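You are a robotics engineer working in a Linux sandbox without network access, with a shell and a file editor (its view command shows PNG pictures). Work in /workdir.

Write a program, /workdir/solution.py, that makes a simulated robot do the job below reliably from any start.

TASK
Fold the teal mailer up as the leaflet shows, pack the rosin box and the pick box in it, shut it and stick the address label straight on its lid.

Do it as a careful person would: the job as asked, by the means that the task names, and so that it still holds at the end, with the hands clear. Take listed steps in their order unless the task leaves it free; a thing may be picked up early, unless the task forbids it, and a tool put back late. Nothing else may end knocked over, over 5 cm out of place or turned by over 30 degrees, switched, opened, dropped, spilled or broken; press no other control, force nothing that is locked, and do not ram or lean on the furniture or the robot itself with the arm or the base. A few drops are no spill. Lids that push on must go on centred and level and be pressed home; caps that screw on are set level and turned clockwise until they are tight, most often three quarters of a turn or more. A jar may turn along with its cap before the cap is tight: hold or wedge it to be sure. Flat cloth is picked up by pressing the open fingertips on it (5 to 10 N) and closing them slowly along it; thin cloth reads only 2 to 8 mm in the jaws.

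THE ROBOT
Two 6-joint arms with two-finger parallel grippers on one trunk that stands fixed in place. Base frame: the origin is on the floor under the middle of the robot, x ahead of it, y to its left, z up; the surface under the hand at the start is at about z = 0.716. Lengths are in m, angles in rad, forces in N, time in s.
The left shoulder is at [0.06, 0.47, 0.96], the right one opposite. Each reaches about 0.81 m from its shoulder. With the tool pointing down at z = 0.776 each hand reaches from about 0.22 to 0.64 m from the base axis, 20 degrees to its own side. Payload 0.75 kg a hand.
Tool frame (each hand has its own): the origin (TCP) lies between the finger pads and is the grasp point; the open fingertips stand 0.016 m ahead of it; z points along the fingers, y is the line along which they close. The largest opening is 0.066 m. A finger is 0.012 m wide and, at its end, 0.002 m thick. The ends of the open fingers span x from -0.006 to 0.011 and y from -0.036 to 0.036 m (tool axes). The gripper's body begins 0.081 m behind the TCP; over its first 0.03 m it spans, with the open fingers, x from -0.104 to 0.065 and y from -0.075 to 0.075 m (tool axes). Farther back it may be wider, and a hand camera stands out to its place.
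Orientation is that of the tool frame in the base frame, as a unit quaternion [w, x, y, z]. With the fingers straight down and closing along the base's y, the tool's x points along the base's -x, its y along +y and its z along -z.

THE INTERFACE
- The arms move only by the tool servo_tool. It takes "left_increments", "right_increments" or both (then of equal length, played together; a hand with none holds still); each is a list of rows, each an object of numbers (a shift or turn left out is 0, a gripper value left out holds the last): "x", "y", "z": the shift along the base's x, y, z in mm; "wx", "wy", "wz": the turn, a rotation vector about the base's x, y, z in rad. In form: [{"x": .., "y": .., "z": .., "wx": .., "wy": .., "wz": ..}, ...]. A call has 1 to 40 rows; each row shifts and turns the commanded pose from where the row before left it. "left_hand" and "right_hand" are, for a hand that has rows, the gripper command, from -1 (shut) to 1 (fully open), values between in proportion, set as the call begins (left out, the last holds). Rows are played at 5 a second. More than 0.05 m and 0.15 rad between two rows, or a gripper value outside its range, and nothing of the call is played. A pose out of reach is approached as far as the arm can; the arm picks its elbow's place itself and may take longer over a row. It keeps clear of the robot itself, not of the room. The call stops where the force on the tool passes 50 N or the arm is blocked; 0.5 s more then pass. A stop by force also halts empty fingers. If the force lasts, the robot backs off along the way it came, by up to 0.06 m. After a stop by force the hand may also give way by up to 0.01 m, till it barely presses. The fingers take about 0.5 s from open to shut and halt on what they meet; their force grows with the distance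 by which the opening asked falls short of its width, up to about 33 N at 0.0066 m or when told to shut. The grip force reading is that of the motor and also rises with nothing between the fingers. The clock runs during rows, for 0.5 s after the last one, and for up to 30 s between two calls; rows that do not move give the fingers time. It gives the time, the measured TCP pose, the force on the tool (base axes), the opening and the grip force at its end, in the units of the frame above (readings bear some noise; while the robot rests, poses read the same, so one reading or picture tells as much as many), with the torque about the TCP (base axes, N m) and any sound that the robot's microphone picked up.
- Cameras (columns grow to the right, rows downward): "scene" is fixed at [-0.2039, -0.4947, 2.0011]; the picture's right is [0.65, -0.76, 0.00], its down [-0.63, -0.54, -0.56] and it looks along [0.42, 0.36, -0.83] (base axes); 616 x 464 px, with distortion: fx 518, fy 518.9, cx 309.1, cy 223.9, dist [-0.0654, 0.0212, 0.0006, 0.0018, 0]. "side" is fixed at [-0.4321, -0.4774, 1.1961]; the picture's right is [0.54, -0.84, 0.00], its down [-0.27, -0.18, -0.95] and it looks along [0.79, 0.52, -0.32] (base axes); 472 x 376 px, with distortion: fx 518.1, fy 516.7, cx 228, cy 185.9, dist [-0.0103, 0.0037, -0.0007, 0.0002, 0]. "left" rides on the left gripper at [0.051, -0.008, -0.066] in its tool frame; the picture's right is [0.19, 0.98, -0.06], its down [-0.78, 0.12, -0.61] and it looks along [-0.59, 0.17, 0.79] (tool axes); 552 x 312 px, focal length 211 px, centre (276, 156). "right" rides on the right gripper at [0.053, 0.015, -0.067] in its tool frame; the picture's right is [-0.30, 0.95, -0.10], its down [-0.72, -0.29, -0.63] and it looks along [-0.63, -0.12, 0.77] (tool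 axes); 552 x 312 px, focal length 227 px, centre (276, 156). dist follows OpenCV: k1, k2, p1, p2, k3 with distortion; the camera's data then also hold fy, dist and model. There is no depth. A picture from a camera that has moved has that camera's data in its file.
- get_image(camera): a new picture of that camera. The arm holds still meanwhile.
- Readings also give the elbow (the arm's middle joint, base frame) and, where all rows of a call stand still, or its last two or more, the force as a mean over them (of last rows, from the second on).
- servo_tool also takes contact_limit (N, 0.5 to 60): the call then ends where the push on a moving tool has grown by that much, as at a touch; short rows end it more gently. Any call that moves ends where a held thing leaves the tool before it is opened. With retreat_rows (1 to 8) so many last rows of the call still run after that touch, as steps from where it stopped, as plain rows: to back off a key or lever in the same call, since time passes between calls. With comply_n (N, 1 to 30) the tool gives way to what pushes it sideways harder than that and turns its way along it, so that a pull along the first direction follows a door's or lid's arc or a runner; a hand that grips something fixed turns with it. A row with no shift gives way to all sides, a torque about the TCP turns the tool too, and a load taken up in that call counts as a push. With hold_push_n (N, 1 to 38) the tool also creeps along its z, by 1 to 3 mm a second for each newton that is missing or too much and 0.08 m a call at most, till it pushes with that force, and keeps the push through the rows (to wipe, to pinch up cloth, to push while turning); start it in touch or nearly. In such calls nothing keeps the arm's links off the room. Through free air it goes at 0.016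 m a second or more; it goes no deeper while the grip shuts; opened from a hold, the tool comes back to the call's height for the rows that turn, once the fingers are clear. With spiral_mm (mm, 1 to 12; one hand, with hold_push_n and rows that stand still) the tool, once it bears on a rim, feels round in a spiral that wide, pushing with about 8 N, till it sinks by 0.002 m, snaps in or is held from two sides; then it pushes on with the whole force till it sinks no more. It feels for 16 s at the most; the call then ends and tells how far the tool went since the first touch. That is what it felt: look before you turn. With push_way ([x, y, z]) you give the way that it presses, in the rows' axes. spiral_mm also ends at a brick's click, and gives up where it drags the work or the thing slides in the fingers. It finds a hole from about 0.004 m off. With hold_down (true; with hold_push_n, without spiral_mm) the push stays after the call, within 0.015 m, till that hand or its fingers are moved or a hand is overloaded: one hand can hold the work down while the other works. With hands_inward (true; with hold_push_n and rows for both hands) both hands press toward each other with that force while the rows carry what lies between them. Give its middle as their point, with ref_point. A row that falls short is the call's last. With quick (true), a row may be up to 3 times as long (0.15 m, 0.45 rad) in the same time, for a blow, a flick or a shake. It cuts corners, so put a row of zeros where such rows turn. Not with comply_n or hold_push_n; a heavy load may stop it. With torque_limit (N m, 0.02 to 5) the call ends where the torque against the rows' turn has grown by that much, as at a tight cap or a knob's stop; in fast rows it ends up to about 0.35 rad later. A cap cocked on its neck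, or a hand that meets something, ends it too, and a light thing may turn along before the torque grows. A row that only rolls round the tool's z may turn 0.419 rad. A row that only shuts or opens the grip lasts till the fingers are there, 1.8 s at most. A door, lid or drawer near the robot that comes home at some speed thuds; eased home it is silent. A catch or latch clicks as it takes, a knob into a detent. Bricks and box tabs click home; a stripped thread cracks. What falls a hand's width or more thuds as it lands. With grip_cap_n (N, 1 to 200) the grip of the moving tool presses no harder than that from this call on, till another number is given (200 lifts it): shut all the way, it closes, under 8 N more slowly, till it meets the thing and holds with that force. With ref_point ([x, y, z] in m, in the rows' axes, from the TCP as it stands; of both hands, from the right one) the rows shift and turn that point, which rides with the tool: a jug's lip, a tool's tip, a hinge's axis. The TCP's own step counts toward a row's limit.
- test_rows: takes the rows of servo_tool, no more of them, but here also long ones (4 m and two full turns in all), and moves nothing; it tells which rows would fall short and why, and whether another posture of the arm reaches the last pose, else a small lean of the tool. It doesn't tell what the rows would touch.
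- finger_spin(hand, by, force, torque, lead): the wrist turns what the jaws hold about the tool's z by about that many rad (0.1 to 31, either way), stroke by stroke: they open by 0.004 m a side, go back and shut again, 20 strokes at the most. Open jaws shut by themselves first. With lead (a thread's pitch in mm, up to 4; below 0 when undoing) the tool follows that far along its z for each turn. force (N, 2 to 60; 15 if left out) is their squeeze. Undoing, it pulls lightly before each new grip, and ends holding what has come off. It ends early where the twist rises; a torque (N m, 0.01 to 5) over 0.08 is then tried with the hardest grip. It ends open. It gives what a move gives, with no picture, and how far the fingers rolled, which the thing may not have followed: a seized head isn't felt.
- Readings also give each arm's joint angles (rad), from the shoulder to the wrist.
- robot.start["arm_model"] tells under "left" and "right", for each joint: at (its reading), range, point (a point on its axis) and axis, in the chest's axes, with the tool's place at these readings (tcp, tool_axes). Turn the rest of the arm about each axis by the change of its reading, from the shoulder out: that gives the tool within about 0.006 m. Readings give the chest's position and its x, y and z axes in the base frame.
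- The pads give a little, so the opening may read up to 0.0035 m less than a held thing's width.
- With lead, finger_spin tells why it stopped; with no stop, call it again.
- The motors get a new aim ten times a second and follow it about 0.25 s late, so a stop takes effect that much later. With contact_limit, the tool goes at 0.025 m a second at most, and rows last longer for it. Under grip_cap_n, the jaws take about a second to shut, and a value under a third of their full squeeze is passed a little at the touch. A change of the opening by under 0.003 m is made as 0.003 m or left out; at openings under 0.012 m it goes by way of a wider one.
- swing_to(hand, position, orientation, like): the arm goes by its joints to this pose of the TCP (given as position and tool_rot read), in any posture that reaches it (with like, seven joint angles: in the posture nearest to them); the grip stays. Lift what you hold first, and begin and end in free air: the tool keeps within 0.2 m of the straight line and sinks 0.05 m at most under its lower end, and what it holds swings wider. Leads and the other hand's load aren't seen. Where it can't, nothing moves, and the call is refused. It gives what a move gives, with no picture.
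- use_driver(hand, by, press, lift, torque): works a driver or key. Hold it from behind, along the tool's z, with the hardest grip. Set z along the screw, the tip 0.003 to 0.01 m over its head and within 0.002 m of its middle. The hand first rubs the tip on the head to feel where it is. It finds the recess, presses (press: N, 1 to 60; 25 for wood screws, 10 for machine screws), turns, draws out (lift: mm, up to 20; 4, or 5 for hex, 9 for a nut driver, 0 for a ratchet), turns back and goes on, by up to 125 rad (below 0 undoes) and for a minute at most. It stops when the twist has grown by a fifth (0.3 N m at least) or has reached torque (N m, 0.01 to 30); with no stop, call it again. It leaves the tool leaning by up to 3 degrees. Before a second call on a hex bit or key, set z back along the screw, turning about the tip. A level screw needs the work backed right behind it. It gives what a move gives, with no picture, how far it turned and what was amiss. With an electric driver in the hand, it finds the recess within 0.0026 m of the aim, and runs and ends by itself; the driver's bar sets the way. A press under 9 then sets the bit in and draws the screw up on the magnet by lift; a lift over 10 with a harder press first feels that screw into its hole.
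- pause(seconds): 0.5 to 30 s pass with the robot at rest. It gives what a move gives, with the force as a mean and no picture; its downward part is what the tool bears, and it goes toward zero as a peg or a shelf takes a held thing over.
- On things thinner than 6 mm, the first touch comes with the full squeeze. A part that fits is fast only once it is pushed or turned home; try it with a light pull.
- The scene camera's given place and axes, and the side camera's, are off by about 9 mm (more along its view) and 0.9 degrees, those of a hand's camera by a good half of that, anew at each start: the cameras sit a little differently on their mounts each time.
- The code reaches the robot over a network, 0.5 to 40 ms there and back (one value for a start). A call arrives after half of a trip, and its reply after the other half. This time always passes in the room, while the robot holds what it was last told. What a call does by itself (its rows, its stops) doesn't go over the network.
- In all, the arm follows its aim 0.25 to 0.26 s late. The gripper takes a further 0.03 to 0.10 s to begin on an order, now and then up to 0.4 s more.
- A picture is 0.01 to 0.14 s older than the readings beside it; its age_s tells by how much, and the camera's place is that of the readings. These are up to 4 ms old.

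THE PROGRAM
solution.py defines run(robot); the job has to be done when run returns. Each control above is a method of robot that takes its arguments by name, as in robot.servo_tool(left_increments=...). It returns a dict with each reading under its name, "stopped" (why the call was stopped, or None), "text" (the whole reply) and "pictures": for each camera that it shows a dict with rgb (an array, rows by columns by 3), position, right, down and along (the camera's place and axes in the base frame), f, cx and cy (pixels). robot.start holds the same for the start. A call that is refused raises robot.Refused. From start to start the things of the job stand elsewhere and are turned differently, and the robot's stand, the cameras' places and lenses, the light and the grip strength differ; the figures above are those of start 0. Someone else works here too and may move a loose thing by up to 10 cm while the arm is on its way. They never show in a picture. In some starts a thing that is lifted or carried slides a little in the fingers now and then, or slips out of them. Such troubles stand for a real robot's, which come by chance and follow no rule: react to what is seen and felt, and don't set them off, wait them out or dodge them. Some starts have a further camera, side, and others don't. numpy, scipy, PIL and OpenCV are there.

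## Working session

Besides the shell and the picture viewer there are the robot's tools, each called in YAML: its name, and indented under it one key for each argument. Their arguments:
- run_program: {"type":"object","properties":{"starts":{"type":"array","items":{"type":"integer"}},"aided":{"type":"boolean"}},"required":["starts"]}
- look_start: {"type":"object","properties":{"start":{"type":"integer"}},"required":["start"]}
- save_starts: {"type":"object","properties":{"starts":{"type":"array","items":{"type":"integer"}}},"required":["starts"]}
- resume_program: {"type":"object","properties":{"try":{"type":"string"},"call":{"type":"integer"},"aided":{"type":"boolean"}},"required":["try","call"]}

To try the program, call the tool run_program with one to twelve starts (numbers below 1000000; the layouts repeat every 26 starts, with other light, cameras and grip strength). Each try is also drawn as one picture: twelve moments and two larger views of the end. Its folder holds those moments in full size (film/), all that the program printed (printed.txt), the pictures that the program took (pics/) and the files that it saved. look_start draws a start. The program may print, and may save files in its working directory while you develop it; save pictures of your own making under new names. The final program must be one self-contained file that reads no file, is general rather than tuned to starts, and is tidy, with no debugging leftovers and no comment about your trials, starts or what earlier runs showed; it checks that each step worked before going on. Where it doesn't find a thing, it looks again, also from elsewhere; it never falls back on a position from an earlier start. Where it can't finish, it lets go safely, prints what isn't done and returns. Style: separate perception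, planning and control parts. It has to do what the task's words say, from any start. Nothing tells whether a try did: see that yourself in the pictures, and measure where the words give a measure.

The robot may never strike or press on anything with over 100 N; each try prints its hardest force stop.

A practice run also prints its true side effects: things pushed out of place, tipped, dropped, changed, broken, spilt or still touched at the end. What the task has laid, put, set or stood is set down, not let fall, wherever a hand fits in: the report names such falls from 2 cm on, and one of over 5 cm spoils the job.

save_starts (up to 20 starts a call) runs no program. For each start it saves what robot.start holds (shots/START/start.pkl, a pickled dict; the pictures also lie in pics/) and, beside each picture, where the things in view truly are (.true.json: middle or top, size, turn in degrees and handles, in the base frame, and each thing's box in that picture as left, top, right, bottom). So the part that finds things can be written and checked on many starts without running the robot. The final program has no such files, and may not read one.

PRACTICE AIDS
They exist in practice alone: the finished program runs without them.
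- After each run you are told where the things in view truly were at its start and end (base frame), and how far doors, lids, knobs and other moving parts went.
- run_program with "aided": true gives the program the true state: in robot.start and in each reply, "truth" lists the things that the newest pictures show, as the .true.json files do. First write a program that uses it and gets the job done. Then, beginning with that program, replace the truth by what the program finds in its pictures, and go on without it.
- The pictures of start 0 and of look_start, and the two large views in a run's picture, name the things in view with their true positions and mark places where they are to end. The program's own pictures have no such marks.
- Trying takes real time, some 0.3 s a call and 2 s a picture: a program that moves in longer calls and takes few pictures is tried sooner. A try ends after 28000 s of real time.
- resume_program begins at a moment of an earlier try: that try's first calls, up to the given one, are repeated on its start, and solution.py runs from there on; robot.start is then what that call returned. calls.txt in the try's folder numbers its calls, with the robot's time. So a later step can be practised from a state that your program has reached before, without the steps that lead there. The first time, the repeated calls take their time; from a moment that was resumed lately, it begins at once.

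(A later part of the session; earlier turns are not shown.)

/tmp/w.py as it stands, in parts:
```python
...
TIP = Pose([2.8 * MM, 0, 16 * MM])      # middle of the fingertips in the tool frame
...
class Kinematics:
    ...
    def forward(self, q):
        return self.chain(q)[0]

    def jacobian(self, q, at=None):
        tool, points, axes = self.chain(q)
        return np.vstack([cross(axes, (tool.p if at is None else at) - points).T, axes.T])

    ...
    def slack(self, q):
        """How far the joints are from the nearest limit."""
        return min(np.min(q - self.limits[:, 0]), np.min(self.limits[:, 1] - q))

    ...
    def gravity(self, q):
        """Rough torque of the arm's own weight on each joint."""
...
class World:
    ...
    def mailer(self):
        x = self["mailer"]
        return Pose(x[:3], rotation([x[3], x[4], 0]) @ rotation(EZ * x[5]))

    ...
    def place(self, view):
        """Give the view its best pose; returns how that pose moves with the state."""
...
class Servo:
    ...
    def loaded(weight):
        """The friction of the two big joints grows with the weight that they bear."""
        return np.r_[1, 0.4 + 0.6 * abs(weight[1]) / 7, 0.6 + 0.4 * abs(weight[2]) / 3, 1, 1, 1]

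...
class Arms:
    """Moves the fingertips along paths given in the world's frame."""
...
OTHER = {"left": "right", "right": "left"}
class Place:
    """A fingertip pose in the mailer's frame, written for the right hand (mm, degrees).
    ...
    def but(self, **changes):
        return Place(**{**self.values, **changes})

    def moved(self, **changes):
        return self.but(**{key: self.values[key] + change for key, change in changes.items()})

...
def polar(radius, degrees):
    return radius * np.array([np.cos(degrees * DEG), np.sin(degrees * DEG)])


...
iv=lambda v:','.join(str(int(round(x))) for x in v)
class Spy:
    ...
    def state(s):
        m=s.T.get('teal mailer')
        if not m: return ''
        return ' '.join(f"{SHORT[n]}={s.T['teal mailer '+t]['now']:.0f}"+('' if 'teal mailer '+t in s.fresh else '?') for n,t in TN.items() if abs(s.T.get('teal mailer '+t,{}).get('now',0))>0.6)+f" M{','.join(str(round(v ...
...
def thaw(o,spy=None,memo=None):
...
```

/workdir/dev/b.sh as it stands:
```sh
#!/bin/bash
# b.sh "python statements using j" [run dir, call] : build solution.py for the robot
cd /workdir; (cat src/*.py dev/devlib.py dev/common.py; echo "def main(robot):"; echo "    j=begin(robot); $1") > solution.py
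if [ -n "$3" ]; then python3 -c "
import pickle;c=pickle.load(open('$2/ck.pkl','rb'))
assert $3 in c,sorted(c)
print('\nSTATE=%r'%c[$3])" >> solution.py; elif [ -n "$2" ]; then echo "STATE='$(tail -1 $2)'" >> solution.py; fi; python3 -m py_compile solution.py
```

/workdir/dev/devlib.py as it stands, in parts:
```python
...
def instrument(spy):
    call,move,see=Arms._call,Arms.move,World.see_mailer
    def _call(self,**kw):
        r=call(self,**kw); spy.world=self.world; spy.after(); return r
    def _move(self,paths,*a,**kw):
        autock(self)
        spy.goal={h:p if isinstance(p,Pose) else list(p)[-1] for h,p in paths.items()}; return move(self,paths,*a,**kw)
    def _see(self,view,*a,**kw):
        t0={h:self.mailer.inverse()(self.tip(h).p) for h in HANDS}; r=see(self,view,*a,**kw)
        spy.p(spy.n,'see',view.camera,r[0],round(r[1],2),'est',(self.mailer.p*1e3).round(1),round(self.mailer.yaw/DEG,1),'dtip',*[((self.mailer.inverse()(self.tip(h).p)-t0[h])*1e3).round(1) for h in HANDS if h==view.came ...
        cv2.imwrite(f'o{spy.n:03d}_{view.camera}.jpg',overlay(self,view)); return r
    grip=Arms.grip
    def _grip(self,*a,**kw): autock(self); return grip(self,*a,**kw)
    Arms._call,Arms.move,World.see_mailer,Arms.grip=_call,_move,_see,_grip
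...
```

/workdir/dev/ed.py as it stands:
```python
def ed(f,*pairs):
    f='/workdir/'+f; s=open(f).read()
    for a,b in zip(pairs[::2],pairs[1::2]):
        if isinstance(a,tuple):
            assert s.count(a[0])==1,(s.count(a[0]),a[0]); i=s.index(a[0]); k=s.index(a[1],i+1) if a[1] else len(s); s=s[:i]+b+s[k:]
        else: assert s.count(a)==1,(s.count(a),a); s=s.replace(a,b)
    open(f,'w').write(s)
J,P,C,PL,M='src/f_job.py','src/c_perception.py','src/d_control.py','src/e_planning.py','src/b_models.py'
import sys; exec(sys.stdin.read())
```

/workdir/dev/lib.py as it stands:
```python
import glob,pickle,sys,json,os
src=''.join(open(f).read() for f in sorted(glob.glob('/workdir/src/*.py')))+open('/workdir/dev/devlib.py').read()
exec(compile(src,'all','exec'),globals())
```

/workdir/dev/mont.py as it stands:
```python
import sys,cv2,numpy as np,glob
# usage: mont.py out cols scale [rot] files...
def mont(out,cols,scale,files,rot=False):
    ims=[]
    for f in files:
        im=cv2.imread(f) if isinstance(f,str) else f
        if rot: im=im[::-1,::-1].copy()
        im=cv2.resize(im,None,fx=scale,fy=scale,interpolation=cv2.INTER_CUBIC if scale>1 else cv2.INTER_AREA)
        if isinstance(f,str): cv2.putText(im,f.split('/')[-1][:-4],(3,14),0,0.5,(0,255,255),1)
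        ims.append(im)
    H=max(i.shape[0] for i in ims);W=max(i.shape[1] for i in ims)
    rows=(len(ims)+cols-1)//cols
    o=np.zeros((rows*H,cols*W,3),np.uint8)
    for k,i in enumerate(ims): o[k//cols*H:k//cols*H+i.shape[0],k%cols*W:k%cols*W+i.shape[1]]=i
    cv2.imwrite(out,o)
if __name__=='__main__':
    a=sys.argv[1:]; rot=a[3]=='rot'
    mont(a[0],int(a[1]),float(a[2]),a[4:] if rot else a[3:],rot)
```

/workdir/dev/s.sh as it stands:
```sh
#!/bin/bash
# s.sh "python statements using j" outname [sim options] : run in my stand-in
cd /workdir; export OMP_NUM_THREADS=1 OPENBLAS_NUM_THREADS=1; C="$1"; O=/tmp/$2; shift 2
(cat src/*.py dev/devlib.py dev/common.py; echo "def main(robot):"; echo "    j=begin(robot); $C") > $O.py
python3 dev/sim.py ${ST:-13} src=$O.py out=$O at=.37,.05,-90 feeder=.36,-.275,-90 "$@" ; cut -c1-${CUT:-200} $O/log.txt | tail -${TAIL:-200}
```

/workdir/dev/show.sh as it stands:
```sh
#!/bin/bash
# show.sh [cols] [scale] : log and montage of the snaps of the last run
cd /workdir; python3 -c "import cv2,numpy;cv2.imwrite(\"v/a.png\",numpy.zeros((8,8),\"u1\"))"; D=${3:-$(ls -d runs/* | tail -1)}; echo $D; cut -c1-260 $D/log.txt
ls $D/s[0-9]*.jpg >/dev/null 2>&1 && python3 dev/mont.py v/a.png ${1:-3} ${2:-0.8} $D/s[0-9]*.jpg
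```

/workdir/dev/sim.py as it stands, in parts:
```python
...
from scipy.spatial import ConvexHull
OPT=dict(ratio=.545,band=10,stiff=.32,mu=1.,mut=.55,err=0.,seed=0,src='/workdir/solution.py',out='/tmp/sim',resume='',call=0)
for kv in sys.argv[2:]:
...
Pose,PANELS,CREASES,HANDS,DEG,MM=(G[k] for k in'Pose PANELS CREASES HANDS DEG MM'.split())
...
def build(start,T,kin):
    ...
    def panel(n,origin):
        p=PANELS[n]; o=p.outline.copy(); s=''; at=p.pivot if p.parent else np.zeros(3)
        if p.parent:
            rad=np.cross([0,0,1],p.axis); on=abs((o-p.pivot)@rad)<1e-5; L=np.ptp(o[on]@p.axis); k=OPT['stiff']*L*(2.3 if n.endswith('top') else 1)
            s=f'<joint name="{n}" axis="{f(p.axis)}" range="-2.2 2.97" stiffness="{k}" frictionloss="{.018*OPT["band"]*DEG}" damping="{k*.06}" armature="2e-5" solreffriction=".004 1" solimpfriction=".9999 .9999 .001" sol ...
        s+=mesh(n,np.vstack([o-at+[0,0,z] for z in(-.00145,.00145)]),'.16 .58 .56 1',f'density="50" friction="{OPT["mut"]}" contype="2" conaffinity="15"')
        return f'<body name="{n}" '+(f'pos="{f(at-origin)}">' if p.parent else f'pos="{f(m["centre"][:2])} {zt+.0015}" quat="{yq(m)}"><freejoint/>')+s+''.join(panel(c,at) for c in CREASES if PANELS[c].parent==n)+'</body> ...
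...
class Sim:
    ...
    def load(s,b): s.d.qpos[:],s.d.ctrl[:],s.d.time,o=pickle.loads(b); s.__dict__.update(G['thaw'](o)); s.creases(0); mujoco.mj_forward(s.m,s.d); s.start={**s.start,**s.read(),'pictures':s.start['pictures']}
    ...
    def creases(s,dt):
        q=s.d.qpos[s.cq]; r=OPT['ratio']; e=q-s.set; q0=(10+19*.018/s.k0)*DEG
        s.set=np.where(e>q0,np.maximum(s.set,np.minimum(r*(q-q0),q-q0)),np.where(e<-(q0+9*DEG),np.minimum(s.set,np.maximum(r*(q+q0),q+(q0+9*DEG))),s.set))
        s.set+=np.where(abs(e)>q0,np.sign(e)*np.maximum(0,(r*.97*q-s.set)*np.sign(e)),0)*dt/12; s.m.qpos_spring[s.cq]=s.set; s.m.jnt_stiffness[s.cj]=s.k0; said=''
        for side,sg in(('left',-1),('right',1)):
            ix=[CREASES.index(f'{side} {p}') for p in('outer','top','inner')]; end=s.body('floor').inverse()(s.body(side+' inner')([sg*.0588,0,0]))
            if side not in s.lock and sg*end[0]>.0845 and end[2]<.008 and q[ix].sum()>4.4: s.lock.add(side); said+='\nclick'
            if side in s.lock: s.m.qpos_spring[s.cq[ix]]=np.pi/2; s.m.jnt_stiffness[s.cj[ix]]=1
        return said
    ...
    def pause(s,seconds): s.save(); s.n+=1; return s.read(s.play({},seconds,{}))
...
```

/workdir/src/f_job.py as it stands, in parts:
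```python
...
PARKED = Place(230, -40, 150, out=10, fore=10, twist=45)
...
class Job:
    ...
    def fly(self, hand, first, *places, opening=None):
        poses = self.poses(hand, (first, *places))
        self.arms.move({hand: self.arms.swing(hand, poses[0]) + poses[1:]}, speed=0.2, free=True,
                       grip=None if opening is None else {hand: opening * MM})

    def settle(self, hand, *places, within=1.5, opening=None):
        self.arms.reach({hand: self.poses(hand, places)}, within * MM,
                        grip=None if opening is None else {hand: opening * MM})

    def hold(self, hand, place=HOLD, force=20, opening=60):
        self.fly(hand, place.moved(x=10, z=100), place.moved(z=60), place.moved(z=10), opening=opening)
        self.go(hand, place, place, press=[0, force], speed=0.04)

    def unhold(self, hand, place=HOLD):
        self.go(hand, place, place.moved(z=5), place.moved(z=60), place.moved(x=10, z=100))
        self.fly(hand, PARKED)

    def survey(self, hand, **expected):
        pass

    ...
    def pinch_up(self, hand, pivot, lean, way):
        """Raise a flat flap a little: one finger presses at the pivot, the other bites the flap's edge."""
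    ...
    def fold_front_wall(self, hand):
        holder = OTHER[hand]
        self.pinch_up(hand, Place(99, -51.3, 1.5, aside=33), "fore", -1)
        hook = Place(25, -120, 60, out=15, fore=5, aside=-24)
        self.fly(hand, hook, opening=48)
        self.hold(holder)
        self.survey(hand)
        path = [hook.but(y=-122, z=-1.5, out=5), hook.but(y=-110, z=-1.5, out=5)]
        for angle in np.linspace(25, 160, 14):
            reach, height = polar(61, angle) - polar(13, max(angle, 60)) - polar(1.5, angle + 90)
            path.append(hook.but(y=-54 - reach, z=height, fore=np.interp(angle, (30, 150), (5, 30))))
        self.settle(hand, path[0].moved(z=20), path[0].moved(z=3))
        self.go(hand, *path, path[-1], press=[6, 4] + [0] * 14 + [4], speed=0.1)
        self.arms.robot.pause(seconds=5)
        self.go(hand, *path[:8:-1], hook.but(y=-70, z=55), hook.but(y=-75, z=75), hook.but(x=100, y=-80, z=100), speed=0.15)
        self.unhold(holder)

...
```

```bash
cd /workdir && dev/show.sh 2 0.8 | grep -v '|$'
```

```text
runs/031_start13
44 L -105,84,32 w65.3 | M374,41,727/-92
   true  M374,41,727/-92
47 see left 63 0.9 est [376.8  40.6 726.9] -91.8 dtip [-0.2 -1.2  0.3] 
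50 L -106,85,1 e0,1,2 F-9,-13,23 w64.4 | M375,41,727/-92
52 L -106,85,0 w61.4 | M376,41,727/-92
53 L -110,76,14 e-4,-1,1 w60.1 | back=22 LBE=12 M371,43,727/-91
54 L -106,79,74 w66.0 | back=3 lid=-1 M369,43,730/-91/tilt3
57 R 146,2,5 e0,2,2 F4,-3,37 w60.1 | back=4 RT=1 M370,44,727/-91
   true back=4 lid=-1 RT=1 M370,44,727/-91
60 see left 110 0.74 est [372.3  43.5 726.9] -91.4 dtip [-1.3 -1.2  0.5] back=4
62 L -115,21,35 e-10,10,0 w54.8 | back=60 LBE=36 RFE=1 M347,48,727/-83
63 L -175,28,122 w54.1 | LBE=14 M348,47,727/-83
64 L -186,120,101 w0.0 | back=20
   true back=20 LBE=14 RFE=1 M348,47,727/-83
67 see left 118 0.7 est [350.7  47.1 727. ] -83.6 dtip [-1.9 -2.7 -0. ] back=20 LBE=14
68 L -71,187,33 e-5,7,1 | back=46 LW=-68 RFE=2 RO=3 RT=2 M348,47,737/-84/tilt5
69 L -74,9,28 e-3,14,6 F-5,6,18 | back=138 LBE=-2 LT=1 LW=-32 RFE=1 RBE=-4 M333,46,727/-78
70 pause []
71 L -178,113,94 | back=78 LBE=5 LI=1 LW=-23 RBE=-1 RT=1 M331,46,727/-77
73 R 157,-1,102 w59.4 | lid=1 M318,46,727/-73
   true back=78 lid=1 LBE=5 LT=1 LI=1 LW=-23 RFE=1 RBE=-1 M318,46,727/-73
77 see left 213 0.89 est [319.1  46.8 727.1] -72.8 dtip [ 1.2  1.4 -0.6] back=77 LBE=5 LW=-24 RFE=2
79 snap scene side | back=78? lid=1? LBE=5 LT=1 LI=1 LW=-23 RFE=1 RBE=-1 M318,46,727/-73
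80 L -121,-64,104 e-22,20,72 w65.7 | stopped in row 9 (left hand): the arm was blocked (arm near the robot's body); the commanded pose is now the measured one
EXC Trouble('a move was cut short') fold_front_wall>pinch_up>fly>_move>move
   self.fly(hand, pivot.moved(z=100), pivot.moved(z=30), opening=66)
```

```bash
cd /workdir && ls runs/031_start13/film runs/031_start13/pics | head -70; cat runs/031_start13/calls.txt | sed -n 58,75p | cut -c1-150
```

```text
runs/031_start13/film:
00_68s.png
01_72s.png
02_83s.png
03_90s.png
04_95s.png
05_101s.png
06_107s.png
07_115s.png
08_124s.png
09_131s.png
10_134s.png
11_136s.png

runs/031_start13/pics:
056_left.json
056_left.png
058_scene.json
058_scene.png
059_right.json
059_right.png
060_left.json
060_left.png
075_scene.json
075_scene.png
076_right.json
076_right.png
077_left.json
077_left.png
084_scene.json
084_scene.png
085_right.json
085_right.png
086_left.json
086_left.png
097_scene.json
097_scene.png
098_right.json
098_right.png
099_left.json
099_left.png
100_scene.json
100_scene.png
101_side.json
101_side.png
58 95.2 s get_image
59 95.2 s get_image
60 95.2 s get_image
61 96.8 s servo_tool
62 100.8 s servo_tool
63 104.7 s servo_tool
64 107.5 s servo_tool
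65 107.5 s get_image
66 107.5 s get_image
67 107.5 s get_image
68 110.0 s servo_tool
69 114.5 s servo_tool
70 120.0 s pause
71 123.8 s servo_tool
72 128.1 s servo_tool
73 130.7 s servo_tool
74 134.0 s servo_tool
75 134.0 s get_image
```

```bash
cd /workdir && python3 -c "
import cv2
for f in ['04_95s','05_101s']:
    im=cv2.imread(f'runs/031_start13/film/{f}.png'); print(im.shape)
" && python3 dev/mont.py v/a.png 2 1.0 runs/031_start13/film/05_101s.png runs/031_start13/film/07_115s.png
```

```text
(400, 640, 3)
(400, 640, 3)
```

View /workdir/v/a.png

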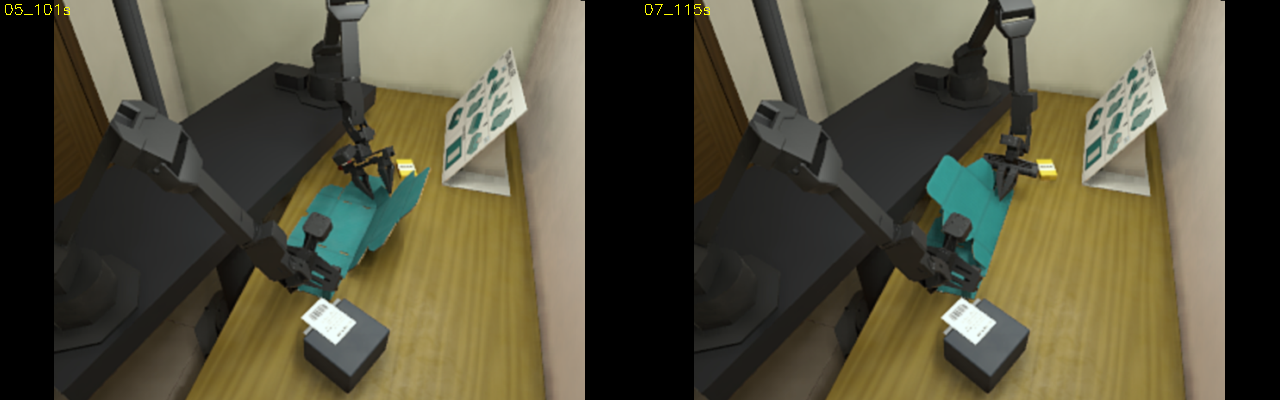

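```bash
cd /workdir && python3 dev/ed.py <<'E'
ed('dev/sim.py','{.018*OPT["band"]*DEG}','{.0565*OPT["stiff"]*OPT["band"]*DEG}','19*.018/s.k0','19*.0565*OPT["stiff"]/s.k0')
E
for s in 0.7 1.2; do (dev/s.sh "j.fold_back_wall('left')" w$s stiff=$s | grep -E '^(sim|8|14|15|18|20) ' > /tmp/o$s.txt) & done; wait; cat /tmp/o0.7.txt /tmp/o1.2.txt; cat dev/ft.py; grep -n "get_image\|servo" runs/031_start13/calls.txt | wc -l; ls runs/031_start13
```

```text
sim 61s real 11s calls 23 END back=80 lid=1 LFE=1 LBE=-16 LT=2 LW=6 RFE=3 RBE=-33 RT=2 M361,51,727/-87
8 L -106,81,13 e0,4,0 F8,12,13 w60.6 | back=25 LBE=6 M370,50,728/-91 {L:LBE7 L:LO17}
14 L -106,19,40 e-1,7,5 | back=95 lid=-1 LBE=34 LO=-1 RFE=3 RBE=2 M365,50,728/-89 {L:LBE3 L:table16 R:RO17}
15 L -176,28,120 | back=41 LBE=15 M364,50,727/-89 {L:LBE3 R:RO15}
18 L -70,0,29 e1,5,6 | back=157 lid=4 LBE=-36 LT=2 LW=6 RBE=-59 M364,51,727/-88 {L:back9 L:LBE1 L:LW3 L:lid4 R:RO16}
20 L -179,113,94 | back=80 lid=2 LBE=-16 RBE=-33 M361,51,727/-88 {L:back7 L:LBE1 L:LW1 R:RO15}
sim 61s real 9s calls 23 END back=76 lid=3 LBE=-9 LT=2 LW=6 RFE=5 RBE=-10 RT=2 M350,52,727/-84
8 L -106,81,13 e0,4,0 F8,11,13 w60.6 | back=24 LBE=5 M370,50,727/-90 {L:LBE6 L:LO18}
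14 L -110,20,39 e-5,9,4 | back=81 LBE=30 RFE=5 RBE=-2 M356,52,727/-86 {L:LBE5 L:table16 R:RO16}
15 L -176,28,120 | back=35 LBE=11 RBE=-1 M355,52,727/-85 {L:LBE4 R:RO15}
18 L -68,3,33 e3,8,11 F-3,1,18 | back=151 lid=5 LBE=-16 LT=2 LW=6 RBE=-17 M354,52,727/-85 {L:back11 L:LW3 L:lid6 R:RO16}
20 L -178,113,94 | back=76 lid=4 LBE=-9 RBE=-10 RT=3 M350,52,727/-84 {L:back10 L:LW1 R:RO19}
from lib import *
c=pickle.load(open(sys.argv[1]+'/ck.pkl','rb')); h=sys.argv[2]
for n in map(int,sys.argv[3:]):
    if n not in c: continue
    w=thaw(pickle.loads(zlib.decompress(base64.b64decode(c[n])))[2]).world; t=w.mailer.inverse()*w.tip(h); o=w.opening[h]/2
    print(n,(t([[0,-o,0],[0,o,0]])*1e3).round(1).tolist(),'axis',(t.R[:,2]/DEG).round(1))
79
calls.txt
ck.pkl
film
film.png
log.txt
o047_left.jpg
o060_left.jpg
o067_left.jpg
o077_left.jpg
pics
pics.pkl
printed.txt
s078_scene.jpg
s079_side.jpg
solution.py
```

```bash
cd /workdir && cat > dev/tq.py <<'E'
from lib import *
c=pickle.load(open(sys.argv[1]+'/ck.pkl','rb')); h=sys.argv[2]
for n in map(int,sys.argv[3:]):
    if n not in c: continue
    j=thaw(pickle.loads(zlib.decompress(base64.b64decode(c[n])))[2]); w=j.world; a=getattr(j,'arms',j); r=a.reading; k=w.arms[h]; q=w.joints[h]; s=a.servos[h]
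    tau=k.jacobian(q).T@np.r_[r[h+'_contact_force'],r[h+'_moment']]
    fr=s.STIFFNESS*s.state[6:12]*s.loaded(k.gravity(q)); J=k.jacobian(q,(k.forward(q)*TIP).p)[:3]
    F=np.linalg.lstsq(J.T/fr[:,None],(tau+fr*s.way*.8)/fr,rcond=None)[0]
    print(n,'tau',tau.round(2),'fric',(-fr*s.way).round(2),'F on tip (mailer frame)',(F@w.mailer.R).round(1))
E
python3 dev/tq.py runs/031_start13 left 44 55 61 62 63 64 68 70 71;python3 dev/tq.py runs/031_start13 right 56 57 60 61 62 63 70 71
```

```text
55 tau [ 0.6   1.27  2.44 -0.04  1.44  0.01] fric [ 0.27 -5.47  1.89 -0.3  -0.14  0.05] F on tip (mailer frame) [-3.4 -6.   2.9]
61 tau [ 0.52  0.38  1.23  0.05  0.93 -0.02] fric [ 0.24 -5.4  -0.47 -0.29  0.16  0.05] F on tip (mailer frame) [-1.5 -3.4  0.1]
62 tau [-4.23 -1.95 -0.38  0.89 -1.27  0.35] fric [-0.27 -4.31 -1.59 -0.29  0.16  0.05] F on tip (mailer frame) [-12.1  -0.5  11.7]
63 tau [-0.5  -0.13 -1.91  0.35 -1.29  0.08] fric [ 0.27  4.48 -1.86  0.29 -0.16  0.05] F on tip (mailer frame) [ 1.5  5.1 -1.2]
68 tau [-1.49 -1.02  0.3  -0.14  0.56  0.01] fric [-0.29 -5.25  1.77 -0.27  0.14 -0.04] F on tip (mailer frame) [-3.9 -1.2  3.6]
70 tau [-3.15 -7.67 -3.82  1.11  2.05  0.07] fric [-0.29 -4.42 -1.49  0.08  0.14  0.04] F on tip (mailer frame) [-6.7  3.  15.2]
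71 tau [-0.6   1.14 -0.58  0.33 -1.07  0.03] fric [ 0.29  4.53 -1.61  0.27 -0.14  0.04] F on tip (mailer frame) [-0.3  2.6 -3.7]
56 tau [-0.02 -0.54  0.88 -0.21  0.4   0.02] fric [-0.25 -5.19  1.49 -0.35  0.16  0.07] F on tip (mailer frame) [-0.1 -0.5  1.6]
60 tau [  0.4  -15.5   -5.78   1.66   4.74   0.51] fric [-0.25 -5.2  -1.48  0.35  0.17  0.07] F on tip (mailer frame) [ 7.5 -7.7 39.2]
61 tau [  0.88 -15.26  -5.91   1.73   4.92   0.58] fric [-0.25 -5.21 -1.48  0.35  0.17  0.07] F on tip (mailer frame) [ 6.4 -8.1 39.2]
62 tau [  1.84 -13.69  -6.33   1.71   4.49   0.38] fric [-0.25 -5.2  -1.48  0.35  0.17  0.07] F on tip (mailer frame) [ 1.1 -6.3 32.4]
63 tau [  1.13 -14.93  -6.6    1.85   4.49   0.44] fric [-0.25 -5.2  -1.48  0.35  0.17  0.07] F on tip (mailer frame) [ 2.8 -5.8 35. ]
70 tau [  1.26 -13.53  -5.17   1.46   4.49   0.47] fric [-0.25 -5.2  -1.48  0.35  0.17  0.07] F on tip (mailer frame) [ 4.  -8.7 34.4]
71 tau [  0.97 -13.93  -5.76   1.56   4.37   0.42] fric [-0.25 -5.2  -1.48  0.35  0.17  0.07] F on tip (mailer frame) [ 3.6 -7.4 34.4]
```

```bash
cd /workdir && python3 dev/ed.py <<'E'
ed(J,("    def fold_back_wall","    def fold_front_wall"),'''    def raise_back_wall(self, hand):
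        holder, held = OTHER[hand], Place(40, -15, 3, out=44)
        self.pinch_up(hand, Place(106, 51.3, 1.5, aside=-33), "fore", 1)
        hook = Place(107, 119, 0, out=5, fore=-6, aside=27)
        self.fly(hand, hook.moved(z=40), opening=54)
        self.hold(holder, held)
        self.survey(hand)
        self.settle(hand, hook.moved(z=15), hook.moved(z=2))
        path = [hook.but(z=-1.5), hook.but(y=106, z=-1.5)]
        for angle in np.linspace(15, 100, 8):
            fore = max(-6, angle - 68)
            reach, height = polar(61, angle) - polar(np.interp(angle, (45, 75), (2, 7)), 85 + fore)
            path.append(hook.but(x=105, y=47 + reach, z=height, fore=fore, out=np.interp(angle, (15, 60), (5, 22))))
        self.go(hand, *path, press=[6, 4] + [0] * 8)
        self.go(hand, *[place.moved(y=5, z=4) for place in path[:5:-1]], path[6].moved(x=8, y=5, z=30),
                path[6].moved(x=70, y=-20, z=70))
        self.unhold(holder, held)

    def fold_back_wall(self, hand):
        def pushing(angle):
            reach, height = polar(np.interp(angle, (45, 110), (90, 63)), angle) - polar(4, angle + 90)
            return Place(np.interp(angle, (45, 110), (66, 71)), 54 + reach, height, out=np.interp(angle, (130, 160), (66, 58)))

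        holder = OTHER[hand]
        self.hold(holder)
        behind = pushing(45).but(y=180, z=32, out=64)
        self.fly(hand, behind.moved(x=120, y=-60, z=70), opening=0)
        self.survey(hand)
        self.go(hand, behind.moved(x=85, z=10), behind, free=True)
        self.go(hand, behind.but(y=155, z=58), *map(pushing, np.linspace(45, 163, 14)), pushing(163), press=[0] * 15 + [4])
        self.arms.robot.pause(seconds=5)
        self.go(hand, *map(pushing, np.linspace(150, 75, 7)), pushing(75).moved(y=35), pushing(75).moved(x=110, y=35, z=20))
        self.fly(hand, PARKED)
        self.unhold(holder)

''')
E
cat >> dev/common.py <<'E'
def stepwise(j,least=8,cam='scene'):
    go=Job.go
    def g(self,hand,*places,press=0.,**kw):
        if len(places)<least: return go(self,hand,*places,press=press,**kw)
        for p,f in zip(places,np.broadcast_to(press,len(places))):
            go(self,hand,p,press=f,**kw); SPY.p('      F',iv(self.world.mailer.R.T@self.arms.reading[hand+'_contact_force']))
    Job.go=g
E
dev/s.sh "j.raise_back_wall('left');j.fold_back_wall('left')" w stiff=1.5 | grep -v '|$'
```

```text
sim 71s real 9s calls 27 END back=74 lid=4 LBE=-8 LT=2 LW=6 RFE=2 RBE=-10 RT=2 M358,52,727/-86
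1 L -230,-40,151 w66.0 R 231,-40,148 e1,0,-2 w66.0 | M370,50,727/-90
4 L -106,84,1 F-1,-1,20 | {L:LO16}
5 L -106,85,1 F-10,-14,22 w65.5 | M370,50,728/-90 {L:LO18 L:table18}
6 L -106,85,0 F7,9,11 w66.0 | M370,50,727/-90 {L:LO15 L:table22}
7 L -106,84,0 w61.8 | M370,50,727/-91 {L:LBE7 L:LO17 L:table7}
8 L -106,81,13 e0,4,0 F8,12,13 w60.6 | back=24 LBE=5 M370,51,727/-91 {L:LBE6 L:LO18}
9 L -105,80,74 w66.0 | back=6 M368,50,728/-90 {L:LO13}
12 R 39,-15,5 F0,0,26 | M368,51,727/-90 {R:floor12}
13 L -108,92,4 | {R:floor12}
14 L -109,26,43 e-4,9,3 | back=84 LBE=30 LW=-1 RBE=-4 M365,52,727/-88 {!R.rail:RBE1 !R.rail:RW1 L:LBE6 L:LW0 L:table16 R:floor16}
15 L -176,26,120 | back=39 lid=1 LBE=11 RBE=-3 {L:LBE4 R:floor17}
16 R 50,-15,105 | M364,52,727/-88 {R:floor12}
19 R 146,0,4 F1,-1,27 | back=37 RT=2 {R:RO15}
20 L -187,120,102 w0.0 | {R:RO16}
21 L -66,180,32 | back=39 RFE=1 RBE=-2 RO=1 M364,52,729/-88/tilt1 {L:LW5 R:RO15}
22 L -68,4,35 e3,9,13 F-3,1,19 | back=149 lid=5 LBE=-11 LT=2 LW=6 RFE=2 RBE=-12 M362,52,727/-87 {L:back12 L:LW4 L:lid8 R:RO17}
23 pause ['']
24 L -178,113,94 | back=75 lid=4 LBE=-9 RBE=-10 M359,52,727/-86 {L:back11 L:LW1 R:RO16}
25 L -230,-40,148 e0,0,-2 | back=74 LBE=-8 M359,53,727/-86 {R:RO15}
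26 R 156,0,104 | M358,52,727/-86 {R:RO13}
```

```bash
cd /workdir && dev/b.sh "stepwise(j);j.raise_back_wall('left');j.fold_back_wall('left');j.survey('left')" runs/019_start13 43
```

```text
(no output)
```

resume_program:
  try: "019_start13"
  call: 43
  aided: true

```text
start 13: the program ran to its end; ended at 110 s after 29 calls; force stops 0; side effects: kit mailer is still touched; kit mailer left back ear is still touched; kit mailer right dust is still touched; picture: runs/032_start13/film.png
truly, at the start (base frame, m): teal mailer middle [0.331, 0.014, 0.727], turned -101.0 degrees; rosin box middle [0.228, 0.272, 0.736], turned -67.0 degrees; teal mailer inside top [0.335, 0.013, 0.729], turned -101.0 degrees; pick box middle [0.398, 0.339, 0.735], turned 32.0 degrees; address label middle [0.462, -0.254, 0.801], turned -101.0 degrees; teal mailer right outer wall middle [0.308, -0.109, 0.727], turned to -0.0 degrees (shut 90.0, open 0.0); teal mailer right wall top middle [0.301, -0.143, 0.727], turned to 0.0 degrees (shut 90.0, open 0.0); teal mailer right back ear middle [0.393, -0.113, 0.727], turned to 0.0 degrees (shut 90.0, open 0.0); teal mailer right inner wall middle [0.295, -0.177, 0.727], turned to 0.0 degrees (shut 90.0, open 0.0); teal mailer right front ear middle [0.227, -0.082, 0.727], turned to -0.0 degrees (shut 90.0, open 0.0); teal mailer back wall middle [0.415, -0.002, 0.727], turned to -0.0 degrees (shut 90.0, open 0.0); teal mailer right lid wing middle [0.478, -0.12, 0.727], turned to 0.0 degrees (shut 90.0, open 0.0); teal mailer front wall middle [0.247, 0.03, 0.727], turned to 0.0 degrees (shut 90.0, open 0.0); teal mailer lid middle [0.497, -0.017, 0.727], turned to -0.0 degrees (shut 90.0, open 0.0);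 label feeder middle [0.502, -0.262, 0.763], turned -101.0 degrees; teal mailer left inner wall middle [0.366, 0.205, 0.727], turned to 0.0 degrees (shut 90.0, open 0.0)
truly, at the end (base frame, m): teal mailer middle [0.368, 0.044, 0.727], turned -90.0 degrees; rosin box middle [0.228, 0.272, 0.736], turned -67.0 degrees; teal mailer inside top [0.372, 0.044, 0.729], turned -90.0 degrees; pick box middle [0.398, 0.339, 0.735], turned 32.0 degrees; address label middle [0.462, -0.254, 0.801], turned -101.0 degrees; teal mailer left back ear middle [0.419, 0.156, 0.758], turned to 19.1 degrees (shut 90.0, open 0.0); teal mailer left lid wing middle [0.44, 0.148, 0.841], turned to -0.1 degrees (shut 90.0, open 0.0); teal mailer left outer wall middle [0.369, 0.169, 0.727], turned to 0.0 degrees (shut 90.0, open 0.0); teal mailer right outer wall middle [0.367, -0.081, 0.727], turned to 0.0 degrees (shut 90.0, open 0.0); teal mailer left wall top middle [0.369, 0.204, 0.727], turned to 0.1 degrees (shut 90.0, open 0.0); teal mailer back wall middle [0.426, 0.043, 0.758], turned to 82.0 degrees (shut 90.0, open 0.0); teal mailer right back ear middle [0.425, -0.07, 0.757], turned to 0.0 degrees (shut 90.0, open 0.0); teal mailer front wall middle [0.283, 0.045, 0.727], turned to 0.0 degrees (shut 90.0, open 0.0); teal mailer right front ear middle [0.283, -0.069, 0.727], turned to 0.0 degrees (shut 90.0, open 0.0); teal mailer left inner wall middle [0.37, 0.238, 0.727], turned to 0.0 degrees (shut 90.0, open 0.0); teal mailer right wall top middle [0.367, -0.116, 0.727], turned to -0.0 degrees (shut 90.0, open 0.0)
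truly, parts that move: teal mailer right outer wall turns from 90 (shut) to 0 (open) degrees: -0 at the start, -0 to -0 on the way, 0 at the end; teal mailer right wall top turns from 90 (shut) to 0 (open) degrees: 0 at the start, 0 to 0 on the way, -0 at the end; teal mailer right back ear turns from 90 (shut) to 0 (open) degrees: 0 at the start, 0 to 0 on the way, 0 at the end; teal mailer right inner wall turns from 90 (shut) to 0 (open) degrees: 0 at the start, 0 to 0 on the way, -0 at the end; teal mailer right front ear turns from 90 (shut) to 0 (open) degrees: -0 at the start, -0 to -0 on the way, 0 at the end; teal mailer back wall turns from 90 (shut) to 0 (open) degrees: -0 at the start, -0 to 82 on the way, 82 at the end; teal mailer right lid wing turns from 90 (shut) to 0 (open) degrees: 0 at the start, 0 to 0 on the way, 0 at the end; teal mailer front wall turns from 90 (shut) to 0 (open) degrees: 0 at the start, 0 to 0 on the way, 0 at the end
```

```bash
cd /workdir && dev/show.sh 2 0.8 | sed -z 's/\n      F/ F/g' | grep -v '|$'
```

```text
runs/032_start13
44 L -106,83,31 w65.3 | M374,41,727/-92
   true  M374,41,727/-92
47 see left 62 0.87 est [376.7  40.5 726.9] -91.8 dtip [-0.3 -1.   0.4] 
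51 L -106,87,1 e0,2,2 F-7,-10,21 w64.4 | M375,41,727/-92
54 L -110,76,14 e-4,-1,1 w59.7 | back=22 LBE=12 M371,43,727/-91
55 L -105,79,74 w65.7 | back=3 lid=-1 M369,43,729/-91/tilt2
58 R 40,-15,5 F2,-1,32 | M369,43,727/-91
   true back=3 lid=-1 M369,43,727/-91
61 see left 113 0.76 est [371.4  43.1 726.9] -91.3 dtip [-0.  -1.2  0.3] back=3
64 L -107,92,3 F2,2,16 w53.1 | F 2,2,16
65 L -110,84,2 e-3,5,1 w54.8 | M368,44,727/-91 F 5,13,-2
66 L -109,83,15 e-4,4,-2 w54.1 | back=13 LBE=9 F -2,5,-4
67 L -109,78,27 e-4,4,-2 | back=23 LBE=15 F 4,10,-5
68 L -109,71,38 e-4,4,-2 | back=37 M368,44,727/-90 F 3,10,-4
69 L -109,62,46 e-4,4,-1 | back=49 F 3,10,-4
70 L -108,51,52 e-3,5,0 | back=60 LBE=18 F 2,9,-3
71 L -108,41,51 e-3,6,2 | back=71 F 1,8,-3
72 L -108,32,47 e-3,6,2 | back=82 LBE=19 F 2,9,-2
EXC Trouble('the left hand cannot reach where it has to go') raise_back_wall>g>go>_move>move>_rows
   go(self,hand,p,press=f,**kw); SPY.p('      F',iv(self.world.mailer.R.T@self.arms.reading[hand+'_contact_force']))
  q [ 0.7   0.46  2.02  0.6   0.01 -4.51] [ 0.8   0.47  2.17  3.6   0.17 -1.51]
```

```bash
cd /workdir && sed -i 's/stiff=.32/stiff=1.2/' dev/sim.py && python3 dev/ed.py <<'E'
ed(J,"np.linspace(15, 100, 8)","np.linspace(15, 88, 7)","[6, 4] + [0] * 8","[6, 4] + [0] * 7","path[:5:-1]], path[6].moved(x=8, y=5, z=30),\n                path[6].moved(x=70, y=-20, z=70))","path[:4:-1]], path[5].moved(x=8, y=5, z=35),\n                path[5].moved(x=70, y=-25, z=75))")
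E
dev/b.sh "j.raise_back_wall('left');stepwise(j,12);j.fold_back_wall('left');j.survey('left')" runs/019_start13 43
```

```text
(no output)
```

resume_program:
  try: "019_start13"
  call: 43
  aided: true

```text
start 13: the program ran to its end; ended at 161 s after 56 calls; force stops 0; side effects: none; picture: runs/033_start13/film.png
truly, at the start (base frame, m): teal mailer middle [0.331, 0.014, 0.727], turned -101.0 degrees; rosin box middle [0.228, 0.272, 0.736], turned -67.0 degrees; teal mailer inside top [0.335, 0.013, 0.729], turned -101.0 degrees; pick box middle [0.398, 0.339, 0.735], turned 32.0 degrees; address label middle [0.462, -0.254, 0.801], turned -101.0 degrees; teal mailer right outer wall middle [0.308, -0.109, 0.727], turned to -0.0 degrees (shut 90.0, open 0.0); teal mailer right wall top middle [0.301, -0.143, 0.727], turned to 0.0 degrees (shut 90.0, open 0.0); teal mailer right back ear middle [0.393, -0.113, 0.727], turned to 0.0 degrees (shut 90.0, open 0.0); teal mailer right inner wall middle [0.295, -0.177, 0.727], turned to 0.0 degrees (shut 90.0, open 0.0); teal mailer right front ear middle [0.227, -0.082, 0.727], turned to -0.0 degrees (shut 90.0, open 0.0); teal mailer back wall middle [0.415, -0.002, 0.727], turned to -0.0 degrees (shut 90.0, open 0.0); teal mailer right lid wing middle [0.478, -0.12, 0.727], turned to 0.0 degrees (shut 90.0, open 0.0); teal mailer front wall middle [0.247, 0.03, 0.727], turned to 0.0 degrees (shut 90.0, open 0.0); teal mailer lid middle [0.497, -0.017, 0.727], turned to -0.0 degrees (shut 90.0, open 0.0); label feeder middle [0.502, -0.262, 0.763], turned -101.0 degrees; teal mailer left inner wall middle [0.366, 0.205, 0.727], turned to 0.0 degrees (shut 90.0, open 0.0)
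truly, at the end (base frame, m): teal mailer middle [0.363, 0.044, 0.727], turned -91.0 degrees; rosin box middle [0.228, 0.272, 0.736], turned -67.0 degrees; teal mailer inside top [0.367, 0.044, 0.729], turned -91.0 degrees; pick box middle [0.398, 0.339, 0.735], turned 32.0 degrees; address label middle [0.462, -0.254, 0.801], turned -101.0 degrees; teal mailer left lid wing middle [0.422, 0.148, 0.843], turned to 1.5 degrees (shut 90.0, open 0.0); teal mailer right lid wing middle [0.42, -0.062, 0.843], turned to 0.0 degrees (shut 90.0, open 0.0); teal mailer left inner wall middle [0.365, 0.238, 0.728], turned to 1.1 degrees (shut 90.0, open 0.0); teal mailer right inner wall middle [0.36, -0.15, 0.728], turned to -0.0 degrees (shut 90.0, open 0.0); teal mailer right wall top middle [0.361, -0.116, 0.727], turned to 1.3 degrees (shut 90.0, open 0.0); teal mailer left wall top middle [0.365, 0.204, 0.727], turned to 1.2 degrees (shut 90.0, open 0.0); teal mailer right outer wall middle [0.361, -0.081, 0.727], turned to -0.0 degrees (shut 90.0, open 0.0); teal mailer left outer wall middle [0.364, 0.169, 0.727], turned to 0.0 degrees (shut 90.0, open 0.0); teal mailer left back ear middle [0.423, 0.157, 0.757], turned to -7.0 degrees (shut 90.0, open 0.0); teal mailer right back ear middle [0.422, -0.07, 0.757], turned to -12.9 degrees (shut 90.0, open 0.0); teal mailer right front ear middle [0.277, -0.069, 0.728], turned to 1.4 degrees (shut 90.0, open 0.0)
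truly, parts that move: teal mailer right outer wall turns from 90 (shut) to 0 (open) degrees: -0 at the start, -0.1 to 3.9 on the way, -0 at the end; teal mailer right wall top turns from 90 (shut) to 0 (open) degrees: 0 at the start, 0 to 1.3 on the way, 1.3 at the end; teal mailer right back ear turns from 90 (shut) to 0 (open) degrees: 0 at the start, -31.5 to 1.3 on the way, -12.9 at the end; teal mailer right inner wall turns from 90 (shut) to 0 (open) degrees: 0 at the start, 0 to 0 on the way, -0 at the end; teal mailer right front ear turns from 90 (shut) to 0 (open) degrees: -0 at the start, -0 to 3.7 on the way, 1.4 at the end; teal mailer back wall turns from 90 (shut) to 0 (open) degrees: -0 at the start, -0 to 149.4 on the way, 87.5 at the end; teal mailer right lid wing turns from 90 (shut) to 0 (open) degrees: 0 at the start, 0 to 0 on the way, 0 at the end; teal mailer front wall turns from 90 (shut) to 0 (open) degrees: 0 at the start, 0 to 0 on the way, 0 at the end
```

```bash
cd /workdir && dev/show.sh 2 0.8 | sed -z 's/\n      F/ F/g' | grep -v '|$'
```

```text
runs/033_start13
44 L -105,84,32 w65.3 | M374,41,727/-92
   true  M374,41,727/-92
47 see left 63 0.9 est [376.8  40.6 726.9] -91.8 dtip [-0.2 -1.2  0.3] 
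50 L -106,85,1 e0,1,2 F-9,-12,23 w64.4 | M375,41,727/-92
52 L -106,85,0 w60.7 | M376,41,727/-92
53 L -110,76,14 e-4,-1,1 w59.4 | back=22 LBE=12 M371,43,727/-91
54 L -106,79,73 w65.3 | back=3 lid=-1 M367,44,730/-92/tilt3
57 R 40,-15,5 F-7,4,28 | back=4 M367,44,727/-92
   true back=4 lid=-1 M367,44,727/-92
60 see left 111 0.74 est [369.6  43.7 726.9] -91.9 dtip [-0.  -0.8  0.3] back=4
65 L -107,31,48 e-2,5,3 w54.1 | back=77 LBE=40 M366,44,727/-91
66 L -175,31,121 e0,-1,-2 w53.5 | back=28 LBE=18
67 R 50,-15,103 | M364,44,727/-91
70 R 146,-1,5 e0,-1,2 F-2,-2,35 | RT=1 M365,45,727/-91
   true back=28 lid=-1 LBE=18 RT=1 M365,45,727/-91
74 see left 127 0.75 est [366.8  45.6 726.9] -91.3 dtip [ 0.1 -0.6 -0.1] back=28 LBE=18
75 L -67,181,31 | back=36 LW=3 RFE=4 RBE=1 RO=4 M365,45,734/-91/tilt4
76 L -67,155,55 e-1,0,-3 | back=51 lid=2 LW=5 RFE=2 RO=3 M365,45,732/-91/tilt3 F 2,6,-4
77 L -68,123,61 e-2,2,0 | back=66 lid=4 LW=8 RFE=1 M365,45,728/-91 F 1,7,-4
78 L -68,110,67 e-1,2,-1 | back=72 LO=-1 RO=1 M365,45,728/-91/tilt1 F 1,7,-4
79 L -68,96,71 | back=77 lid=5 LW=9 M365,45,729/-91/tilt1 F 1,6,-5
80 L -69,84,73 e-1,2,-1 | back=83 F 1,6,-5
81 L -70,72,73 e-1,3,0 | back=89 F 2,7,-3
82 L -71,61,71 e-1,3,0 | back=95 M365,45,728/-91/tilt1 F 2,7,-4
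83 L -71,52,68 e-1,5,1 | back=101 lid=4 LW=10 M365,45,728/-91 F 2,7,-2
84 L -72,44,66 e-1,7,4 | back=106 lid=3 LBE=17 LO=-3 RO=1 M365,45,728/-91/tilt1 F 0,7,-2
85 L -72,35,63 e-1,7,6 | back=115 lid=2 LBE=13 LO=-5 LW=7 M365,45,729/-91/tilt1 F -1,5,2
86 L -73,25,54 e-2,5,1 | back=126 LBE=1 LT=1 LW=2 M365,45,727/-91 F -3,3,4
87 L -73,18,49 e-2,6,2 | back=133 F 1,7,-4
88 L -73,15,46 e-2,10,6 | back=136 LBE=-1 RBE=-2 F 1,8,-2
89 L -73,12,42 e-2,13,11 F-3,8,13 | back=140 LBE=-5 RBE=-6 F -3,8,13
90 L -71,12,39 e0,17,17 F-5,5,17 | back=143 LBE=-12 RBE=-12 F -5,5,17
91 L -71,11,37 e0,16,15 F-4,4,22 | back=146 LBE=-18 RBE=-17 F -4,4,22
92 pause []
93 L -178,113,93 | back=88 LBE=-7 LI=1 RBE=-13 M364,45,727/-91
95 R 157,-1,103 | lid=1 M363,44,727/-91
   true back=88 lid=1 LBE=-7 LT=1 LI=1 LW=2 RFE=1 RBE=-13 RT=1 M363,44,727/-91
99 see left 264 0.95 est [364.  45. 727.] -91.1 dtip [ 1.3  0.8 -0.3] back=87 lid=1 LBE=-7 LT=1 LI=1 LW=2 RFE=2 RBE=-13 RT=2
```

```bash
cd /workdir && python3 dev/ed.py <<'E'
ed(J,"[6, 4] + [0] * 7)\n","[6, 4] + [0] * 7)\n        self.arms.robot.pause(seconds=6)\n",
"np.linspace(45, 163, 14)), pushing(163), press=[0] * 15 + [4])\n        self.arms.robot.pause(seconds=5)","np.linspace(45, 163, 14)), pushing(163), press=[0] * 15 + [4])\n        self.arms.robot.pause(seconds=20)",
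"press=[6, 4] + [0] * 14 + [4], speed=0.1)\n        self.arms.robot.pause(seconds=5)","press=[6, 4] + [0] * 14 + [4], speed=0.1)\n        self.arms.robot.pause(seconds=20)",
"hook = Place(25, -120, 60, out=15, fore=5, aside=-24)","hook = Place(-5, -120, 60, out=8, fore=5, aside=-24)")
ed('dev/devlib.py',"    grip=Arms.grip\n","""    jp=Arms.joint_path
    def _jp(self,hand,*a,**kw):
        q=jp(self,hand,*a,**kw)
        if q is not None and (q[:,4].min()<.25 or self.world.arms[hand].slack(q)<.06): spy.p('   tight',hand,'j5',q[:,4].min().round(2),'slack',self.world.arms[hand].slack(q).round(2))
        return q
    Arms.joint_path=_jp; grip=Arms.grip
""")
E
dev/s.sh "j.raise_back_wall('left');j.fold_back_wall('left');j.fold_front_wall('left');j.fold_ears('left');j.fold_ears('right')" w ratio=.62 | grep -v '|$' | sed -n '1p;22,200p' | grep -v '| {R:RO[0-9]*}$' | grep -v '| {L:LO[0-9]*}$'
```

```text
sim 114s real 15s calls 41 END front=9 back=90 lid=2 LBE=-6 LT=2 LW=6 RFE=1 RBE=-10 RT=2 M361,50,727/-86
24 pause ['']
25 L -179,113,94 | back=90 lid=2 LBE=-6 RBE=-10 M359,50,727/-87 {L:back9 L:LBE3 L:LW1 R:RO19}
32 L -100,-85,1 e-1,-1,2 | {L:LO24 L:table17}
33 L -100,-85,0 F-7,-4,20 | {L:LO21 L:table16}
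34 L -100,-84,0 F-4,-2,19 w61.3 | M358,51,727/-87 {L:LFE9 L:LO23}
35 L -100,-81,13 e-1,-4,0 F-5,-6,24 w60.0 | front=25 LO=1 M360,51,728/-86/tilt1 {L:LFE7 L:LO24}
36 L -98,-79,76 e1,0,2 w66.0 | front=9 M361,50,727/-86 {L:LO17}
41 L 5,-98,4 e0,-109,-26 | LIMIT out of reach left deck {R:RO12}
EXC Trouble('a move was cut short') fold_front_wall>go>_move>move
   self.go(hand, *path, path[-1], press=[6, 4] + [0] * 14 + [4], speed=0.1)
```

```bash
cd /workdir && python3 dev/ed.py <<'E'
ed(J,("        hook = Place(-5, -120","        self.unhold(holder)\n\n    def fold_ears"),'''        hook = Place(-5, -120, 60, out=8, fore=5, aside=-33)
        self.fly(hand, hook, opening=66)
        self.hold(holder)
        self.survey(hand)
        path = [hook.but(y=-121, z=-1.5, out=5), hook.but(y=-109, z=-1.5, out=5)]
        for angle in np.linspace(25, 165, 15):
            reach, height = polar(61, angle) - polar(13, max(angle, 60)) - polar(1.5, angle + 90)
            path.append(hook.but(y=-52 - reach, z=height, fore=np.interp(angle, (30, 150), (5, 30)),
                                 aside=-33 if angle < 70 else -22))
        self.settle(hand, path[0].moved(z=20), path[0].moved(z=3))
        self.go(hand, *path[:7], press=[6, 4] + [0] * 5, speed=0.1)
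        self.go(hand, *path[7:], path[-1], press=[0] * 10 + [4], speed=0.1, opening=44)
        self.arms.robot.pause(seconds=20)
        self.go(hand, *path[:8:-1], path[8].but(y=-70, z=55), path[8].but(y=-75, z=75), path[8].but(x=100, y=-80, z=100), speed=0.15)
''')
E
sed -i 's/at=.37,.05,-90/at=.385,.05,-90/' dev/s.sh
cat > dev/f.sh <<'E'
#!/bin/bash
# drop log lines that tell nothing
sed -z 's/\n      F/ F/g' | grep -v '|$' | grep -vE '\| \{(R:RO|L:LO|R:floor|L:floor)[0-9]*\}$' | grep -v pause
E
chmod +x dev/f.sh; TAIL=90 dev/s.sh "j.raise_back_wall('left');j.fold_back_wall('left');j.fold_front_wall('left');j.fold_ears('left');j.fold_ears('right')" w ratio=.62 | sed -n '1p;36,200p' | dev/f.sh
```

```text
sim 173s real 22s calls 57 END front=115 back=89 lid=1 LFE=29 LBE=97 LO=-12 LT=7 LI=3 LW=5 RFE=-10 RBE=-9 RO=3 RT=3 M385,48,733/-89/tilt3
33 L -100,-85,0 F-7,-5,20 | {L:LO24 L:table16}
34 L -100,-84,0 F-5,-3,19 w61.4 | M373,51,728/-87 {L:LFE9 L:LO19}
35 L -100,-81,13 e-1,-4,0 F-4,-5,23 w60.1 | front=25 back=91 LO=1 M375,51,728/-86/tilt1 {L:LFE7 L:LO24}
36 L -98,-79,76 e1,0,2 w66.0 | front=9 back=90 M375,50,727/-86 {L:LO20}
41 L 6,-48,53 e1,-6,3 | front=62 M377,50,728/-87 {L:front5 L:table11 R:RO13}
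42 L 9,10,32 e4,-3,7 F-5,-5,17 w43.7 | front=156 LFE=-20 RFE=-20 M377,50,727/-87 {L:front13 R:RO14}
44 L -100,-59,107 | front=95 LFE=-10 RFE=-10 RBE=-9 M380,50,727/-88 {L:front13 R:RO14}
46 R 230,-40,150 | LW=5
47 R 146,0,13 | LT=1
49 L -100,106,26 w0.0 | back=88 {L:LW0 R:RO14}
50 L -130,56,31 e0,2,3 | back=91 LBE=6 {L:LBE1 R:RO14}
51 L -70,59,36 e-3,0,-1 w48.1 | back=82 LBE=136 LO=-3 LT=2 LI=3 RT=3 M379,50,729/-88/tilt1 {L:LBE5 R:RO17}
52 L -68,52,39 e-1,2,2 w9.8 | back=88 LBE=164 LW=5 M380,50,729/-88/tilt1 {L:back4 L:LBE4 R:RO17}
54 L -146,42,119 w48.0 | lid=1 LBE=97 M380,50,727/-88 {L:LBE2 R:RO14}
56 L -130,-54,28 | LFE=4 {L:LFE0 R:RO14}
57 L -119,-43,32 e-52,16,-5 w47.5 | front=115 back=89 LFE=29 LO=-12 LT=7 RO=3 M385,48,733/-89/tilt3 FORCE STOP {!R.cam:label feeder6 L:LFE31 R:RO26}
EXC Trouble('a move was cut short') fold_ears>go>_move>move
   self.go(hand, *path[2:], opening=48)
```

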